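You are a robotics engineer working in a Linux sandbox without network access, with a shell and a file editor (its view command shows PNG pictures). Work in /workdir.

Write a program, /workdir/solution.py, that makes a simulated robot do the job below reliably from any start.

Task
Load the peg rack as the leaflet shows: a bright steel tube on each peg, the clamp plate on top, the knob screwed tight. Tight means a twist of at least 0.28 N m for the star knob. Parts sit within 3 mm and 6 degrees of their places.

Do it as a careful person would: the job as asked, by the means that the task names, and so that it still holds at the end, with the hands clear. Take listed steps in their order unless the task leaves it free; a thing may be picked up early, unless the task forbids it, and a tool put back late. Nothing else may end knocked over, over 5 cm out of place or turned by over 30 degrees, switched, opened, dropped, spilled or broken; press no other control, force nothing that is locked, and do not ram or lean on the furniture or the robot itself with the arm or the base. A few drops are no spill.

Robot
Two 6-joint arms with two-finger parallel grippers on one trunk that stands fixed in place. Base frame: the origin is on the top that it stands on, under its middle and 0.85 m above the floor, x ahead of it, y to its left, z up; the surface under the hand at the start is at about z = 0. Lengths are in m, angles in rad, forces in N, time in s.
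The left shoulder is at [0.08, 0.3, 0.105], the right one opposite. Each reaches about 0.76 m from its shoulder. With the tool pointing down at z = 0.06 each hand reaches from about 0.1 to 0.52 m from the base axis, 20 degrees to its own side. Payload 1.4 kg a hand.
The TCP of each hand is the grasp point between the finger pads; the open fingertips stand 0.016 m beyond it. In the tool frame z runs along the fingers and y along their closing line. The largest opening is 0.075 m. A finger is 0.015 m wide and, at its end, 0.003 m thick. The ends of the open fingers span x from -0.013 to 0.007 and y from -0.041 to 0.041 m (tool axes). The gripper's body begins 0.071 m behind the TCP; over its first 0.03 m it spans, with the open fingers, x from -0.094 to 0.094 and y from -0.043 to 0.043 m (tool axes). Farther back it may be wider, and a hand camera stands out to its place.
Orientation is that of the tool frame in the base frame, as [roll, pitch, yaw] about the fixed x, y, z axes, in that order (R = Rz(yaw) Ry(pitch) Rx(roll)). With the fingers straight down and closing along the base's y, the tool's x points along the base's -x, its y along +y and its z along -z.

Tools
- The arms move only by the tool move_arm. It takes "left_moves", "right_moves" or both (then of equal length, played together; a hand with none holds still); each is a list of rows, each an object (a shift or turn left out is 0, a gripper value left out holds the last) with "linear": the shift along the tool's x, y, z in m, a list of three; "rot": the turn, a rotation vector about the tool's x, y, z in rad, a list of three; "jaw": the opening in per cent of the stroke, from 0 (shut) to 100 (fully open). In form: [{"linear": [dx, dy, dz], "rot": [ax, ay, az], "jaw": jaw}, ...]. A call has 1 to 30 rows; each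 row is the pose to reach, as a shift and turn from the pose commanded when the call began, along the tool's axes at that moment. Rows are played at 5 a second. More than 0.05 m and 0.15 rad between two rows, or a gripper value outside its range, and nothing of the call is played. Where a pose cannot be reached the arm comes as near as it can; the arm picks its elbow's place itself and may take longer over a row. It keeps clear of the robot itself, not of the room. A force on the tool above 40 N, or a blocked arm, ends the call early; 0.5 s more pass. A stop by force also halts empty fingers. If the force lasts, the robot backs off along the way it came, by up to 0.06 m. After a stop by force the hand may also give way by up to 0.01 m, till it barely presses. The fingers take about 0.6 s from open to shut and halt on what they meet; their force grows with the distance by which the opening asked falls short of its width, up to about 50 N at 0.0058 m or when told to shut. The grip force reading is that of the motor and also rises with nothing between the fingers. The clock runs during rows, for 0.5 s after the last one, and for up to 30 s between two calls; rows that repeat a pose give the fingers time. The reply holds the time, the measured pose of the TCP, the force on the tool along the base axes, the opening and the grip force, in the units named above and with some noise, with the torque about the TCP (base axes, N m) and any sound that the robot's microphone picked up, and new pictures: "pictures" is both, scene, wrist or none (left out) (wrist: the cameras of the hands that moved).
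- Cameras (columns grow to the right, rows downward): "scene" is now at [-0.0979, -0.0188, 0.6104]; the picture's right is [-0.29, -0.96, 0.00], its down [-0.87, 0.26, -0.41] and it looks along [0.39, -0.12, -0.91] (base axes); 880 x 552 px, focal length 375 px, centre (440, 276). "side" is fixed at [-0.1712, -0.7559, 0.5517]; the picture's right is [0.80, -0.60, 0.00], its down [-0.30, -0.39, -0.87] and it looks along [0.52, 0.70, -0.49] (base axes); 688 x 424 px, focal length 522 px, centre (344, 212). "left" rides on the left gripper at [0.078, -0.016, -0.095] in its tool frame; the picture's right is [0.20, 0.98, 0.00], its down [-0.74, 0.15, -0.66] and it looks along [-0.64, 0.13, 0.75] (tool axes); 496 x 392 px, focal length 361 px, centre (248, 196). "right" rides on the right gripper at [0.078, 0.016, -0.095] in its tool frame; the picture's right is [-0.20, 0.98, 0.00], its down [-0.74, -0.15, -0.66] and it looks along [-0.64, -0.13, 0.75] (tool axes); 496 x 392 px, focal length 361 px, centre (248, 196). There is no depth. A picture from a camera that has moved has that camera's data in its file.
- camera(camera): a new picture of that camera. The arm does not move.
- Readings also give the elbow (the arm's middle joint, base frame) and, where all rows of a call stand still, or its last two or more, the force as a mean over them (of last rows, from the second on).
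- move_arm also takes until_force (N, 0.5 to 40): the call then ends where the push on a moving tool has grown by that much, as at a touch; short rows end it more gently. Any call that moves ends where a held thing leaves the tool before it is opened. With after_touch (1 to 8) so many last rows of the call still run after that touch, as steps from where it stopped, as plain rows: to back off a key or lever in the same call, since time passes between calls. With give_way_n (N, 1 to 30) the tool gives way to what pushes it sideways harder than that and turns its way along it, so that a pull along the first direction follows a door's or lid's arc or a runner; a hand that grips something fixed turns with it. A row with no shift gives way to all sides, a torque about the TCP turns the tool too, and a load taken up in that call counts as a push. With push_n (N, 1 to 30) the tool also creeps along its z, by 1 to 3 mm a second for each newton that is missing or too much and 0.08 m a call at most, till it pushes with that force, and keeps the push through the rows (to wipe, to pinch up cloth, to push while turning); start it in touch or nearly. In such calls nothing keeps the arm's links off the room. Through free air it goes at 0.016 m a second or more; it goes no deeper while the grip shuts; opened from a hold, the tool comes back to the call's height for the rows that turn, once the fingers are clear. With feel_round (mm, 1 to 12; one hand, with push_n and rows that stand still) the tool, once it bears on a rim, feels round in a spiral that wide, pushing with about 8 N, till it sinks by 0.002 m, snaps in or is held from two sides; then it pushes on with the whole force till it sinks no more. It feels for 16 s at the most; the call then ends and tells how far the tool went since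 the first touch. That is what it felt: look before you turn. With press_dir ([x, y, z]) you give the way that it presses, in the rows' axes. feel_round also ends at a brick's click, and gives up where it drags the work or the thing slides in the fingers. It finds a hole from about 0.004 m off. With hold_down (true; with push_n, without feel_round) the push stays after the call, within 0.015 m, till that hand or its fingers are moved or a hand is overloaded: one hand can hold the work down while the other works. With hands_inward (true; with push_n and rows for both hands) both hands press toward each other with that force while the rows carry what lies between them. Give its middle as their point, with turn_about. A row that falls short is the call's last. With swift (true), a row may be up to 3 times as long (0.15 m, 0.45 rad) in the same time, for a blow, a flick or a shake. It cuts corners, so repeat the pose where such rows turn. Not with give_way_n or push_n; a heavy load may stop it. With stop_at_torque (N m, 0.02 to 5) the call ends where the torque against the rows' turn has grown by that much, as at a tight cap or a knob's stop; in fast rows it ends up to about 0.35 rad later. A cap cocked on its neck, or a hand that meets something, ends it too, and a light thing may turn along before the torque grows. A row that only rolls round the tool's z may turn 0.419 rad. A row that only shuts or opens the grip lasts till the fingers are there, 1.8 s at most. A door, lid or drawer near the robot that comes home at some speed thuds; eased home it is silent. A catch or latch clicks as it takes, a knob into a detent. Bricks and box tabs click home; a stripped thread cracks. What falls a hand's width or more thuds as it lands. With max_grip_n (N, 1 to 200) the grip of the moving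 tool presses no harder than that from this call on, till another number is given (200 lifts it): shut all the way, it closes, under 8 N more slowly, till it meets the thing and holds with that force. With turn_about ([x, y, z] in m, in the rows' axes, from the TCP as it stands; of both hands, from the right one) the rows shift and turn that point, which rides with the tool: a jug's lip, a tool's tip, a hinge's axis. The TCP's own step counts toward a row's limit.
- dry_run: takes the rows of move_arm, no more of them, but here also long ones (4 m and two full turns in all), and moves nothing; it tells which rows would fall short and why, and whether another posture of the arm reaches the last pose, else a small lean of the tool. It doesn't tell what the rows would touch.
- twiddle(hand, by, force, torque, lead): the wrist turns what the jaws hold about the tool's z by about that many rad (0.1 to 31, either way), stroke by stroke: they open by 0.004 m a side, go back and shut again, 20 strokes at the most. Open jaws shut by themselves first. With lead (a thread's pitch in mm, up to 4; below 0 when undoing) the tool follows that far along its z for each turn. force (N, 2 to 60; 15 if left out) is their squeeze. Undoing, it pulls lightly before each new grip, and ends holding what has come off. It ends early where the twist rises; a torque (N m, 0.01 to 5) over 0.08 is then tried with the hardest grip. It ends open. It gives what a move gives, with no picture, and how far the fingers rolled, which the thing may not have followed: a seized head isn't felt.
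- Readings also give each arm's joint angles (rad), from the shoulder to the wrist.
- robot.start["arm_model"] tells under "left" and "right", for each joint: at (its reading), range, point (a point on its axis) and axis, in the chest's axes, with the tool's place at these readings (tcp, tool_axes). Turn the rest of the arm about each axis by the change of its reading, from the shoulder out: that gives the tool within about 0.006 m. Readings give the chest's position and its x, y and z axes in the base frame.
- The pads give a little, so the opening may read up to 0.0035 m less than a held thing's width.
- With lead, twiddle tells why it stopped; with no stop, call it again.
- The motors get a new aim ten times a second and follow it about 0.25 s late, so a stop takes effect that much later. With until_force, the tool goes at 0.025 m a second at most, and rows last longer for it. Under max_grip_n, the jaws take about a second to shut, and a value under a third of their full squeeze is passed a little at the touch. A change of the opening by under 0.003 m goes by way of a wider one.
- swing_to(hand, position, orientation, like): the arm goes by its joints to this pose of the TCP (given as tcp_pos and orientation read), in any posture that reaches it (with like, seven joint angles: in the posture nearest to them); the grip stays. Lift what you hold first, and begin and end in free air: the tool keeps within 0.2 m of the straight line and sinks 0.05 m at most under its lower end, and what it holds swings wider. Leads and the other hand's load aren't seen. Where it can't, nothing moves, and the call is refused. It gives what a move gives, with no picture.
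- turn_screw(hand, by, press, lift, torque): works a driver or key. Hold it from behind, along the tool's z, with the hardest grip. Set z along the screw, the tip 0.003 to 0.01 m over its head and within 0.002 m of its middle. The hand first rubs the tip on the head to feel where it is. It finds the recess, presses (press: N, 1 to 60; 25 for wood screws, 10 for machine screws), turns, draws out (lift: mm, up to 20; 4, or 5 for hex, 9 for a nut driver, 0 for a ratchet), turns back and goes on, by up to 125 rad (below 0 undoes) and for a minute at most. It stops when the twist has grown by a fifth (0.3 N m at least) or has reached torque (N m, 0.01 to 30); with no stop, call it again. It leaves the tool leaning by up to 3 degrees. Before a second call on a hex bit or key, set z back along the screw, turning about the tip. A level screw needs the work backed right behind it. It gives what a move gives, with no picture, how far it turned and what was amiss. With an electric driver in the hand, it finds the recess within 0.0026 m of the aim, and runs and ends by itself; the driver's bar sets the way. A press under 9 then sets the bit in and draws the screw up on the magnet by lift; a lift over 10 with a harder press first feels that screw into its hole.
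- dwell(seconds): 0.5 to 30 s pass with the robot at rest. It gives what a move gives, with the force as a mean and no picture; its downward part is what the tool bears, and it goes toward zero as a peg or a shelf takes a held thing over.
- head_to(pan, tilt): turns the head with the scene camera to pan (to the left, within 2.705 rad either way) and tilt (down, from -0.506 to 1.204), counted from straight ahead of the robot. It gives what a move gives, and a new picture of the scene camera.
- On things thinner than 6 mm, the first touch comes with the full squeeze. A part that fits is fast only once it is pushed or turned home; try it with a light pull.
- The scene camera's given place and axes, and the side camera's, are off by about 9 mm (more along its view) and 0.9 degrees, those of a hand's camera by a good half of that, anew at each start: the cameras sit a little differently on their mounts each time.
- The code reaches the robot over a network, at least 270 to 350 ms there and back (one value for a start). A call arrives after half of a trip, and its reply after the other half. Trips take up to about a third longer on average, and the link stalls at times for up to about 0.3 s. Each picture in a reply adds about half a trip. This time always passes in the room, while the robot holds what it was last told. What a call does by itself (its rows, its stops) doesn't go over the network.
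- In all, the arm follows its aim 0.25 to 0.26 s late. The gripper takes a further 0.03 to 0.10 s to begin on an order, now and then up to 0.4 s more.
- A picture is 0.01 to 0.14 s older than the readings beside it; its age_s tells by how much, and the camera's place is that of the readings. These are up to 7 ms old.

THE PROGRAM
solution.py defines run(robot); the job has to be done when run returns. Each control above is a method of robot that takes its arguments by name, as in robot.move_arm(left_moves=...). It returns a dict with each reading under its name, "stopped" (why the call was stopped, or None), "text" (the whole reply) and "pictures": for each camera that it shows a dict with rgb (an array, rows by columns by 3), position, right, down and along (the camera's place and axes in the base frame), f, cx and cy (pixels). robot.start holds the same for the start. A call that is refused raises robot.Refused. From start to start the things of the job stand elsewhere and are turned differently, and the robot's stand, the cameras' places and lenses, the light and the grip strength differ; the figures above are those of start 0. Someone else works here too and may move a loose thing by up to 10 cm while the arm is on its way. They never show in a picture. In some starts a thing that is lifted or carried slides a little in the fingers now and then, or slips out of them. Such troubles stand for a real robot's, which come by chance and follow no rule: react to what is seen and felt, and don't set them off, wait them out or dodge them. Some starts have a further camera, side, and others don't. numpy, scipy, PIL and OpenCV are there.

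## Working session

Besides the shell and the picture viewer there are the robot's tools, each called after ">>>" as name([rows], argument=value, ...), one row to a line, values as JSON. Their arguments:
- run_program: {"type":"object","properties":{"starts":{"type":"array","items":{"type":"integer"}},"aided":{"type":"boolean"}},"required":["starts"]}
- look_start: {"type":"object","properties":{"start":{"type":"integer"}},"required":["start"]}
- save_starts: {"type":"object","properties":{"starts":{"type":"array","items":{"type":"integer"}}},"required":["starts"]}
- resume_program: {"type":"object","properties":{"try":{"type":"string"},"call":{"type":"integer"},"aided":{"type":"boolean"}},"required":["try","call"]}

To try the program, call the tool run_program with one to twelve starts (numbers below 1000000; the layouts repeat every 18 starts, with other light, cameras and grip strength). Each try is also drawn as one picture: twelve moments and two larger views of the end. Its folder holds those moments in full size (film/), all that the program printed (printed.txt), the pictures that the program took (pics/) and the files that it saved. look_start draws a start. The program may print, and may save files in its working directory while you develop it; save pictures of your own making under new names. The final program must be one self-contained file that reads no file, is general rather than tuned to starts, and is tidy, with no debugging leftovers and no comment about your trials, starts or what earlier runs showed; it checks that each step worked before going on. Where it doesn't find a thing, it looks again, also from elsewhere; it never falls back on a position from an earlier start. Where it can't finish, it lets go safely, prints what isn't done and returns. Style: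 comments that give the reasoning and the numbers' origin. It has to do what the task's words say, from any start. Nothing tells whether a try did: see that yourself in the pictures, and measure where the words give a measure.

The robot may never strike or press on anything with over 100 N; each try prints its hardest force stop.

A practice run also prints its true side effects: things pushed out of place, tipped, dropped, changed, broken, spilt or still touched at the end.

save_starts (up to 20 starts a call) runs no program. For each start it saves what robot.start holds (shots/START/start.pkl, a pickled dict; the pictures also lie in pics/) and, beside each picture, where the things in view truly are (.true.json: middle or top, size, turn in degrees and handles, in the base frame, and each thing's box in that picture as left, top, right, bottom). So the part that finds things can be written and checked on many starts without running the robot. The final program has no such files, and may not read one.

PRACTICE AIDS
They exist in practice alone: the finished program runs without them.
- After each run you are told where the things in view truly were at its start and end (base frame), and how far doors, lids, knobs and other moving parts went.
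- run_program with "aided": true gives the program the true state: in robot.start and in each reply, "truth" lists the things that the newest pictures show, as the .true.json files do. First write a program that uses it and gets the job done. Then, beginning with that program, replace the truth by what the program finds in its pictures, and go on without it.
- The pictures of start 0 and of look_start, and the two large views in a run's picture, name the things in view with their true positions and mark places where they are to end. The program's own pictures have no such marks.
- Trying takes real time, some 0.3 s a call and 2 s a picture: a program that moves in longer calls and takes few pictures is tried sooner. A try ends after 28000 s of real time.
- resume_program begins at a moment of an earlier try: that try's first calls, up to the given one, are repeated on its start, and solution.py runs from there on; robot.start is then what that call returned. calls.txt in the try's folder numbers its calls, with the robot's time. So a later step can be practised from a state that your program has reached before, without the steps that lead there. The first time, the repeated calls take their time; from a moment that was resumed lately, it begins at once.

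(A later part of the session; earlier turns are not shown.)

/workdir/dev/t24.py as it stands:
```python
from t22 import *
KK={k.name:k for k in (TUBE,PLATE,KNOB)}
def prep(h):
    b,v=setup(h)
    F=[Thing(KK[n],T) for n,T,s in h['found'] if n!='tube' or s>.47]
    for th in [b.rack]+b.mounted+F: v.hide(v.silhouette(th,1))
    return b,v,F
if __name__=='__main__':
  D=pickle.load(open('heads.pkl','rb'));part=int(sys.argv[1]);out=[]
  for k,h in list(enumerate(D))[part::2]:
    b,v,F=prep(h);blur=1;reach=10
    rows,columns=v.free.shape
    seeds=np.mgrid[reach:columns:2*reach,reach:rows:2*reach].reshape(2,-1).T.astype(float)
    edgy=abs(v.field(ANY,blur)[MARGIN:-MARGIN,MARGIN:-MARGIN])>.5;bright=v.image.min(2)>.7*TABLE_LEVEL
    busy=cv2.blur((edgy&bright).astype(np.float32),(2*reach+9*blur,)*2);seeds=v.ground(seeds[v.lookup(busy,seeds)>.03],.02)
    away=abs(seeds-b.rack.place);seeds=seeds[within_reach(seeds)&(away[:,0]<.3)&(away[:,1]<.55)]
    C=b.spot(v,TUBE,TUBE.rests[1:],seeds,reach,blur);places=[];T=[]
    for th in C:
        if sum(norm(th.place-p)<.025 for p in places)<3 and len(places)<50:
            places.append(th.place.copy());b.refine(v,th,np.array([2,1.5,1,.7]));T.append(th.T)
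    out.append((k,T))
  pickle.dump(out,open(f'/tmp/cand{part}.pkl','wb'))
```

```bash
cd /workdir; cat src/c_view.py; cat dev/t40.py; cat dev/C dev/S dev/L
```

```text
# ---------------------------------------------------------------------------------- pictures

TABLE_LEVEL = 160.0   # pictures are scaled so that the bare table is a neutral grey of this level
MARGIN = 160          # pixels of blank round the edge fields, over twice the widest search


class Edges:
    """The points of some shapes' edges that a picture should show."""

    def __init__(self, rows):
        self.points, self.pixels, self.normals, self.cues, self.body = map(np.concatenate, zip(*rows))


class View:
    """A picture, with the pose of its camera."""

    def __init__(self, picture):
        image = picture["rgb"].astype(np.float32)
        sample = image[::4, ::4].reshape(-1, 3)
        low, high = sample.min(1), sample.max(1)
        greenish = sample[:, 1] > 1.03 * np.maximum(sample[:, 0], sample[:, 2])
        table = sample[(high < 245) & (low > 70) & (low > 0.62 * high) & ~greenish]
        self.image = image * np.float32(TABLE_LEVEL / np.median(table, 0) if len(table) > 50 else 1)
        self.focal = picture["f"]
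        self.centre = np.array([picture["cx"], picture["cy"]]) - 0.5   # array indices are pixel middles
        U, _, V = np.linalg.svd(np.array([picture["right"], picture["down"], picture["along"]]).T)
        self.pose = pose(picture["position"], U @ V)
        self.free = np.ones(image.shape[:2], bool)
        self.fields, self.greys = {}, {}

    def pixels(self, points):
        """Where points, given in the camera's frame, lie in the picture."""
        return points[..., :2] / np.maximum(points[..., 2:], 1e-3) * self.focal + self.centre

    def project(self, points):
        return self.pixels(apply(inv(self.pose), points))

    def rays(self, pixels):
        return (pixels - self.centre) / self.focal @ self.pose[:3, :2].T + self.pose[:3, Z]

    def nearest(self, pixel, place):
        """The point on a pixel's ray that is nearest to a place whose height is well known."""
        weights, ray, eye = np.array([1, 1, 25]), self.rays(pixel), self.pose[:3, 3]
        return eye + ray * (weights * ray @ (place - eye)) / (weights * ray @ ray)

    def ground(self, pixels, z):
        """Where the rays through pixels meet the level z."""
        rays = self.rays(pixels)
        return self.pose[:3, 3] + rays * (z - self.pose[Z, 3]) / np.minimum(rays[..., 2:], -1e-3)

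    def lookup(self, array, pixels):
        rows, columns = self.free.shape
        return array[np.clip(pixels[..., 1] + 0.5, 0, rows - 1).astype(int),
                     np.clip(pixels[..., 0] + 0.5, 0, columns - 1).astype(int)]

    def blur(self):
        """The blur that suits the picture's scale: a tube is then about 20 blurred pixels wide."""
        distance = norm(self.ground(self.centre, 0) - self.pose[:3, 3])
        return int(np.clip(round(self.focal * TUBE.width / distance / 20), 1, 3))

    def sample(self, pixels, blur):
        """The darkest colour channel at a grid of pixels, smoothed."""
        if blur not in self.greys:
            self.greys[blur] = cv2.blur(self.image.min(2), (2 * blur - 1,) * 2)
        return cv2.remap(self.greys[blur], pixels.astype(np.float32), None, cv2.INTER_LINEAR)

    def shows(self, pixels):
        inside = (pixels > 2) & (pixels < np.array(self.free.shape[::-1]) - 3)
        return inside[..., 0] & inside[..., 1] & self.lookup(self.free, pixels)

    def cover(self, hulls, grow):
        """A mask of the convex hulls of sets of pixels, grown by so many pixels."""
        mask = np.zeros(self.free.shape, np.uint8)
        for hull in hulls:
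            cv2.fillConvexPoly(mask, cv2.convexHull(np.clip(hull, -5000, 5000).round().astype(np.int32)), 1)
        return cv2.dilate(mask, np.ones((2 * grow + 1,) * 2, np.uint8)) > 0

    def silhouette(self, thing, grow):
        circle = around(12)
        hulls = [np.concatenate([np.c_[(x, y) + radius * circle, [z] * 12] for z in (low, high)])
                 for x, y, radius, low, high in thing.kind.bulk]
        return self.cover([self.project(apply(thing.T, hull)) for hull in hulls], grow)

    def conceal(self, middles, radii):
        """Hides what lies behind some balls."""
        seen = apply(inv(self.pose), middles)
        ahead = seen[:, Z] > radii
        rims = np.array(np.meshgrid(*[[-1, 0, 1]] * 3)).reshape(3, -1).T
        rims = rims / np.maximum(norm(rims, axis=1, keepdims=True), 1)
        self.hide(self.cover(self.pixels(seen[ahead, None] + radii[ahead, None, None] * rims), 1))

    def edges(self, shapes, poses, clip=True, cue=None):
        """The edges in sight of shapes at these poses in the camera's frame."""
        rows, back = [], [inv(T) for T in poses]
        for k, (shape, T) in enumerate(zip(shapes, poses)):
            eye = back[k][:3, 3]
            points, tangents, outward, cues, shown = shape.edges(eye)
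            across = np.cross(points - eye, tangents)
            across *= np.sign(np.sum(across * outward, 1, keepdims=True))
            across /= norm(across, axis=1, keepdims=True) + 1e-12
            if shape.outline_only:
                shown &= (cues == DARK) | ~shape.hides(eye, 2 * (points + 0.4 * MM * across) - eye)
            seen = apply(T, points)
            pixels = self.pixels(seen)
            if clip:
                shown &= self.shows(pixels)
            if cue is not None:
                shown &= cues == cue
            for other, B in zip(shapes, back):
                shown[shown] = ~other.hides(B[:3, 3], apply(B, seen[shown]))
            normals = (across @ T[:3, :3].T)[:, :2]
            normals /= norm(normals, axis=1, keepdims=True) + 1e-12
            rows.append([a[shown] for a in (points, pixels, normals, cues, np.full(len(cues), k))])
        return Edges(rows)

    def hide(self, mask):
        self.free = self.free & ~mask
        for field in self.fields.values():
            field[MARGIN:-MARGIN, MARGIN:-MARGIN][mask] = 0

    def field(self, cue, blur):
        """Each pixel's edge direction as a complex number, short where the edge is faint."""
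        if (cue, blur) not in self.fields:
            smooth = cv2.GaussianBlur(self.image, (0, 0), 0.8 * blur)
            slope = np.gradient(smooth, axis=1) + 1j * np.gradient(smooth, axis=0)
            faint = 3.0 / blur   # grey levels a pixel, well over the cameras' grain
            if cue == ANY:       # squaring drops the sign
                value = (slope ** 2).mean(2) / ((abs(slope) ** 2).mean(2) + faint ** 2)
            else:
                slope = slope @ CUES[cue]
                value = -slope / np.hypot(abs(slope), 2 * faint)
            self.fields[cue, blur] = np.pad(value * self.free, MARGIN).astype(np.complex64)
        return self.fields[cue, blur]

    def slide(self, edges, reach, blur):
        """The shift within reach pixels at which the picture bears the edges out best, and how
        well it does: 1 at best, about 0 by chance."""
        steps = np.arange(-int(reach / blur), int(reach / blur) + 1) * blur
        shifts = np.stack(np.meshgrid(steps, steps), -1).reshape(-1, 2)
        size = np.array(self.free.shape[::-1])
        stride = np.array([1, size[0] + 2 * MARGIN])
        index = (np.clip(edges.pixels, -MARGIN / 2, size + MARGIN / 2) + MARGIN + 0.5).astype(int) @ stride
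        scores = np.zeros(len(shifts))
        for cue in np.unique(edges.cues):
            mine = edges.cues == cue
            wanted = (edges.normals[mine] @ [1, -1j]) ** (2 if cue == ANY else 1)
            seen = self.field(cue, blur).take((shifts @ stride)[:, None] + index[mine])
            scores += (seen @ wanted.astype(np.complex64)).real
        return shifts[scores.argmax()], scores.max() / max(len(index), 1)

    def score(self, thing, blur, cue=None):
        """How well the picture bears out a thing's edges, or those with one cue. Up to a third
        of them may be out of sight."""
        seen, whole = (self.edges([thing.shape], [inv(self.pose) @ thing.T], clip, cue) for clip in (True, False))
        return self.slide(seen, 0, blur)[1] * min(1.5 * len(seen.cues) / max(len(whole.cues), 1), 1)

    def match(self, edges, reach):
        """How far along its normal each edge point's best edge lies, and a weight for that."""
        half = int(2.5 * reach + 3)
        steps, normals = np.arange(-half, half + 0.1, 0.5), edges.normals
        profile = 0
        for side in (-1, 0, 1):
            start = edges.pixels + side * normals[:, ::-1] * [1, -1]
            grid = (start[:, None] + normals[:, None] * steps[:, None]).astype(np.float32)
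            profile = profile + cv2.remap(self.image, grid, None, cv2.INTER_LINEAR,
                                          borderMode=cv2.BORDER_REPLICATE) / 3
        slope = -2 * gaussian_filter1d(profile, 1.2, axis=1, order=1, mode="nearest")
        strength = np.where((edges.cues == ANY)[:, None], norm(slope, axis=2),
                            np.einsum("nsc,nc->ns", slope, CUES[edges.cues]))
        a, b, c = strength[:, :-2], strength[:, 1:-1], strength[:, 2:]
        weight = ((b > a) & (b >= c) & (b > 2.5)) * b / (abs(b) + 12)
        best = np.argmax(weight * np.exp(-0.5 * (steps[1:-1] / reach) ** 2), 1)
        a, b, c, weight = (array[np.arange(len(best)), best] for array in (a, b, c, weight))
        peak = np.clip((a - c) / np.minimum(a - 2 * b + c, -1e-6), -1, 1)
        return steps[best + 1] + 0.25 * peak, weight

    def fit(self, shapes, poses, prior, start=None, reaches=(4, 3, 2, 1.5, 1, 1)):
        """Robust least squares for the x with which shapes at poses(x) lie on the picture's edges.

        prior is the covariance of x about zero. Returns x, its covariance, and for each shape
        how many edge points were borne out to a pixel and how many are in sight.
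        """
        stiff = inv(prior)
        x = np.zeros(len(prior)) if start is None else np.array(start, float)
        for reach in reaches:
            edges = self.edges(shapes, poses(x))
            if len(edges.cues) < 8:
                return x, prior, np.zeros(len(shapes)), np.zeros(len(shapes))

            def along(x):
                T = np.array(poses(x))[edges.body]
                return np.sum(self.pixels(apply(T, edges.points[:, None])[:, 0]) * edges.normals, 1)

            offset, weight = self.match(edges, reach)
            J = (np.array([along(x + step) for step in 1e-5 * np.eye(len(x))]) - along(x)).T / 1e-5
            step = np.zeros(len(x))
            for scale in reach * np.array([1, 0.7, 0.5, 0.5]):
                JW = J.T * weight / (1 + ((offset - J @ step) / scale) ** 2) ** 2
                step = np.linalg.solve(JW @ J + stiff, JW @ offset - stiff @ x)
            x = x + step
        good = (weight > 0.2) & (abs(offset - J @ step) < 1)
        borne, seen = (np.bincount(edges.body, weights, len(shapes)) for weights in (good, None))
        return x, inv(JW @ J + stiff), borne, seen


def spread(*sigmas):
    """The covariance of independent errors of these sizes."""
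    return np.diag(np.hstack(sigmas) ** 2.0)


# planner on cached heads with true parts
from t24 import *
D=pickle.load(open('heads.pkl','rb'));H={h['id']:h for h in D}
def bench(id):
    h=H[id];r=R();r.start=pickle.load(open(f'/workdir/shots/{h["s"]%18}/start.pkl','rb'));j=Job(r);b,v=setup(h);j.bench=b
    robot=~v.free;f='/tmp/loose_%s.pkl'%id.replace('/','_')
    try: b.loose=[Thing(KK[n],T) for n,T in pickle.load(open(f,'rb'))]
    except IOError: b.loose=b.look_over(v,LIKELY);pickle.dump([(t.kind.name,t.T) for t in b.loose],open(f,'wb'))
    b.map_clutter(v,robot)
    for a in j.arms:a.q=a.aim=PARK.copy()
    return j,b,v
def play(j,say=True):
    b=j.bench;tot=[]
    while b.missing(KNOB):
        t=time.time();slots=j.open_slots();kind=slots[0].kind;things=[x for x in b.loose if x.kind is kind]
        if not things: b.mounted.append(Thing(kind,slots[0].T));continue
        try: p=choose(b,j.arms,things,slots)
        except Setback as e: print(e,things[0].place,things[0].T[:3,2].round(1));b.mounted.append(Thing(kind,slots[0].T));b.loose.remove(things[0]);continue
        if not p.slot.on_rack or p.cost>1.2: print(' ',kind.name[:4],p.arm.hand[0],p.thing.place,p.thing.T[:3,2].round(1),'->' if p.slot.on_rack else 'SPARE',*((p.slot.T[:3,3].round(2),p.slot.T[:3,2].round(1)) if not p.slot.on_rack else ''),p.info,round(time.time()-t,1))
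        b.loose.remove(p.thing);(b.mounted if p.slot.on_rack else b.loose).append(Thing(kind,p.slot.T))
if __name__=='__main__':
    if len(sys.argv)<2: print([h for h in H if '/' in h])
    for id in sys.argv[1:]: print('==',id);play(bench(id)[0])
#!/bin/bash
# context before each setback: C rundir [lines] [cols]
cd /workdir; grep -v -E "route| at |mount|^[0-9 ]+ (rack|seated|survey|load)" runs/$1/log.txt | sed 's/  */ /g; s/ 0\. 0\. 0\. 0\. 0\. 0\. \]/]/; s/array//g; s/\[ /[/g' | cut -c1-${3:-190} | awk -v k=${2:-3} '/PLAN/{p=$0;n=0;next} /SETBACK/{if(p)print p; p=""; for(i=(n>k?n-k:0);i<n;i++)print "  " b[i]; print "  " $0; n=0; next}{b[n++]=$0}'
#!/bin/bash
# summary of setbacks and plans for run dirs
for d in "$@"; do echo "== $d $(tail -1 runs/$d/printed.txt | cut -c1-80) $(grep cpu runs/$d/log.txt | tail -1)"; grep -E "SETBACK|Traceback|REPLY.*heard" runs/$d/log.txt | cut -c1-150; done
#!/bin/bash
# L rundir [first plan number]
grep -v -E 'survey|route| pre | at |mount' runs/$1/log.txt | cut -c1-${3:-260} | sed 's/  */ /g; s/ 0\. 0\. 0\. 0\. 0\. 0\. \]/]/' | awk -v k=${2:-0} '/PLAN/{n++} n>=k'
```

```bash
cd /workdir; grep -h -E "twist|SETBACK" runs/024_start22/log.txt | cut -c1-220 | tail -22; cat dev/t42.py; cat dev/dbg.py
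```

```text
229   970 twist 0.11 tcp [278.2 -84.5 142.3] q5 1.054 c-q [ -7. -10.  21.  10.  -2.  23.] F [6.9, 7.5, 7.7] M [-0.93, 0.42, 0.14] gap 0.0407  None
321  1153 twist 0.14 tcp [277.9 -85.2 135.4] q5 1.234 c-q [ -8. -16.  15.  12.   0.  19.] F [6.5, 7.3, 5.8] M [-0.82, 0.46, 0.16] gap 0.0409  None
395  1299 twist 0.24 tcp [276.9 -85.2 134.1] q5 1.511 c-q [ -7. -19.  13.  15.   5.  35.] F [6.1, 5.7, 3.3] M [-0.28, 0.46, 0.3] gap 0.0403  None
396  1301 twist 0.53 tcp [275.  -83.9 134.1] q5 1.662 c-q [  1. -20.  14.  16. -13.  60.] F [7.8, 3.7, 2.7] M [-0.28, 0.45, 0.59] gap 0.0403  None
398  1304 SETBACK the right arm was stopped: it does not follow its rows
413  1354 twist 0.57 tcp [276.1 -81.5 134.4] q5 -1.939 c-q [  7.  11. -19. -11.  -9.  67.] F [-2.3, -6.9, 0.4] M [0.41, 0.0, 0.64] gap 0.0408  None
415  1357 SETBACK the right arm was stopped: it does not follow its rows
430  1409 twist 0.54 tcp [276.5 -82.1 136.9] q5 -1.937 c-q [  3.  13.  -5. -29. -13.  73.] F [-0.3, -4.8, 0.4] M [-0.4, 0.45, 0.69] gap 0.0409  None
from t37 import *
A=[]
for d in sorted(glob.glob('/workdir/runs/024_*')):
    A+=[dict(s,run=d.split('/')[-1]) for s in pickle.load(open(d+'/shots.pkl','rb')) if s['name']=='again' and s['truth']]
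out=[];C=[]
for s in A[int(sys.argv[1])::2]:
    name,T=s['extra'][3]
    if T[2,2]<.9 and name=='tube': continue
    b,v,off=wview(s);kind=KK[name] if 'KK' in globals() else {k.name:k for k in(TUBE,PLATE,KNOB)}[name]
    c=[(norm(t['centre']+off-T[:3,3]),k) for k,t in enumerate(s['truth']) if t['name'].endswith(name)]
    d,k=min(c+[(9,0)]);t=s['truth'][k]
    for u in s['truth']:
        if u['name']=='bright tube' and u['centre'][2]>.048: v.hide(v.silhouette(Thing(TUBE,shift(*(u['centre']+off))),1))
    F=b.pick_out(v,b.spot(v,kind,kind.rests,[T[:3,3]],36,2),1,2,-1);f=F[0] if F else None
    real=d<.025;e=(f.place-t['centre']-off) if f else np.ones(3)
    out.append((name,real,f.score if f else -1,norm(e[:2]),f and f.standing!=(20<t['tilt']<160)))
    if (real and (not f or norm(e[:2])>.006 or f.score<.5 or not out[-1][-1]) or f and not real and f.score>.3): print(s['run'],s['call'],out[-1],f and f.standing)
for n in('tube','clamp plate','star knob'):
    R_=[o for o in out if o[0]==n and o[1]];print(n,len(R_),np.round(sorted(o[2] for o in R_)[:8],2),np.percentile([o[3]*1000 for o in R_],[50,90,100]).round(1),np.round(sorted(o[2] for o in out if not o[1] and o[0]==n),2))


import pickle, time, traceback
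np.set_printoptions(precision=3, suppress=True, linewidth=200, legacy='1.25')
AIDED = False
_S = dict(n=0, t=0, truth=None, calls=0, shots=[])
def log(*a):
    with open('log.txt', 'a') as f: print(f"{_S['calls']:3d} {_S['t']:5.0f}", *a, file=f)
def shot(name, view, shapes, poses, extra=None):
    k = 2; im = cv2.resize(np.clip(view.image[..., ::-1], 0, 255).astype(np.uint8), None, fx=k, fy=k, interpolation=cv2.INTER_CUBIC)
    if shapes:
        free = view.free; view.free = np.ones_like(free) if name != 'sight' else free
        e = view.edges(shapes, poses); view.free = free
        if len(e.cues):
            off, w = view.match(e, 1)
            for p, g in zip(e.pixels, (w > .2) & (abs(off) < 1)): cv2.circle(im, tuple(((p + .5) * k - .5).round().astype(int).tolist()), 1, (0, 255, 255) if g else (0, 0, 255), -1)
    cv2.imwrite(f"d{_S['calls']:03d}_{name}.jpg", im, [1, 88])
    def plain(o):
        if isinstance(o, Thing): return (o.kind.name, o.T)
        if isinstance(o, (list, tuple)): return [plain(i) for i in o]
        return o
    _S['shots'].append(dict(name=name, call=_S['calls'], pic=_S['pic'], pose=view.pose, poses=poses, extra=plain(extra), truth=_S['truth']))
def st(arm, tag):
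    r = arm.reply; T = arm.tool()
    log(tag, 'tcp', (T[:3, 3] * 1000).round(1), 'q5', round(arm.q[5], 3), 'c-q', ((arm.command - arm.q) * 1000).round(), 'F', r[arm.hand + '_ft_force'], 'M', r[arm.hand + '_ft_torque'], 'gap', arm.gap,
        [(t['centre'][2], t['yaw']) for t in r.get('truth') or [] if t['name'] in ('star knob', 'clamp plate')] if r.get('pictures') else '', r['stopped'])
if 'TIGHT' not in globals(): TIGHT = lambda *a: 0
class _Proxy:
    def __init__(s, robot): s.r = robot; s.start = robot.start; s.Refused = robot.Refused; s.trail = []
    def __getattr__(s, name):
        def call(**kw):
            r = getattr(s.r, name)(**kw); _S['calls'] += 1; _S['t'] = r.get('time_s', _S['t'])
            if r.get('pictures'): _S['truth'] = r.get('truth'); _S['pic'] = list(r['pictures'].values())[0]
            if name == 'head_to': _S['shots'].append(dict(name='head', call=_S['calls'], pic=_S['pic'], truth=_S['truth']))
            s.trail.append((name, kw, {k: v for k, v in r.items() if k != 'pictures'}))
            heard = [l for l in r['text'].split('\n') if any(w in l.lower() for w in ('sound', 'heard', 'thud', 'short', 'microphone'))]
            if r.get('stopped') or heard: log('REPLY', name, r.get('stopped'), heard)
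            return r
        return call
_run = run
def run(robot):
    global AIDED
    AIDED = bool(robot.start.get('truth')) and USE_TRUTH
    p = _Proxy(robot); t = time.process_time()
    try: _run(p)
    except Exception: log(traceback.format_exc()); print(traceback.format_exc()[-400:])
    finally:
        log('cpu', round(time.process_time() - t))
        pickle.dump(_S['shots'], open('shots.pkl', 'wb')); pickle.dump(p.trail, open('trail.pkl', 'wb'))
```

```bash
cd /workdir; python3 - <<'E'
import pickle,numpy as np
np.set_printoptions(precision=3,suppress=True,linewidth=200)
T=pickle.load(open('runs/024_start22/trail.pkl','rb'))
for i in list(range(390,399))+list(range(411,416))+[428,429,430]:
    n,kw,r=T[i]
    print(i+1,n,len(kw.get('right_moves',[])),np.array(kw['right_moves'][-1]['rot']) if n=='move_arm' else '',r['right_ft_torque'],r['right_joint angles'][-1],r['right_finger_gap'],[l[:200] for l in r['text'].split('\n') if 'reach' in l])
E
grep -E "^(39[4-9]|41[2-5]) " runs/024_start22/log.txt | cut -c1-200
```

```text
391 move_arm 4 [ 0.025 -0.001  0.298] [0.25, -0.25, 0.09] 0.353 0.0403 []
392 move_arm 4 [0.026 0.001 0.298] [-0.12, 0.17, 0.11] 0.632 0.0403 []
393 move_arm 4 [0.026 0.001 0.298] [0.15, 0.1, 0.08] 0.916 0.0403 []
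394 move_arm 4 [0.027 0.001 0.31 ] [0.04, 0.16, 0.11] 1.216 0.0403 []
395 move_arm 4 [0.027 0.001 0.314] [-0.28, 0.46, 0.3] 1.511 0.0403 []
396 move_arm 3 [0.016 0.02  0.16 ] [-0.28, 0.45, 0.59] 1.662 0.0403 []
397 move_arm 3 [0. 0. 0.] [0.01, -0.03, 0.02] 1.669 0.0494 ["right hand out of reach, approached as far as the arm can: row 1 (row 1: the arm can't take that pose from this posture; short by 0.0 m and 0.052 rad)"]
398 swing_to 0  [-0.01, -0.02, 0.02] 1.669 0.0494 []
399 move_arm 4 [0. 0. 0.] [-0.01, 0.04, -0.05] 1.669 0.0573 []
412 move_arm 2 [-0. -0. -0.] [-0.22, 0.21, 0.1] -1.958 0.0408 []
413 move_arm 2 [ 0.006 -0.019  0.061] [0.41, 0.0, 0.64] -1.939 0.0408 []
414 move_arm 3 [-0.  0.  0.] [0.02, 0.01, 0.01] -1.934 0.0487 ["right hand out of reach, approached as far as the arm can: row 1 (row 1: the arm can't take that pose from this posture; short by 0.0 m and 0.052 rad)"]
415 swing_to 0  [-0.03, 0.0, 0.01] -1.934 0.0487 []
416 move_arm 4 [-0. -0. -0.] [0.01, 0.0, 0.0] -1.934 0.0571 []
429 move_arm 2 [-0.  0. -0.] [-0.36, 0.46, 0.02] -1.948 0.0409 []
430 move_arm 2 [ 0.011 -0.021  0.077] [-0.4, 0.45, 0.69] -1.937 0.0409 []
431 move_arm 3 [ 0. -0.  0.] [-0.08, 0.03, 0.07] -1.873 0.0488 []
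395  1299 twist 0.24 tcp [276.9 -85.2 134.1] q5 1.511 c-q [ -7. -19.  13.  15.   5.  35.] F [6.1, 5.7, 3.3] M [-0.28, 0.46, 0.3] gap 0.0403  None
396  1301 twist 0.53 tcp [275.  -83.9 134.1] q5 1.662 c-q [  1. -20.  14.  16. -13.  60.] F [7.8, 3.7, 2.7] M [-0.28, 0.45, 0.59] gap 0.0403  None
397  1303 REPLY move_arm None ["right hand out of reach, approached as far as the arm can: row 1 (row 1: the arm can't take that pose from this posture; short by 0.0 m and 0.052 rad)"]
398  1304 SETBACK the right arm was stopped: it does not follow its rows
413  1354 twist 0.57 tcp [276.1 -81.5 134.4] q5 -1.939 c-q [  7.  11. -19. -11.  -9.  67.] F [-2.3, -6.9, 0.4] M [0.41, 0.0, 0.64] gap 0.0408  None
414  1356 REPLY move_arm None ["right hand out of reach, approached as far as the arm can: row 1 (row 1: the arm can't take that pose from this posture; short by 0.0 m and 0.052 rad)"]
415  1357 SETBACK the right arm was stopped: it does not follow its rows
```

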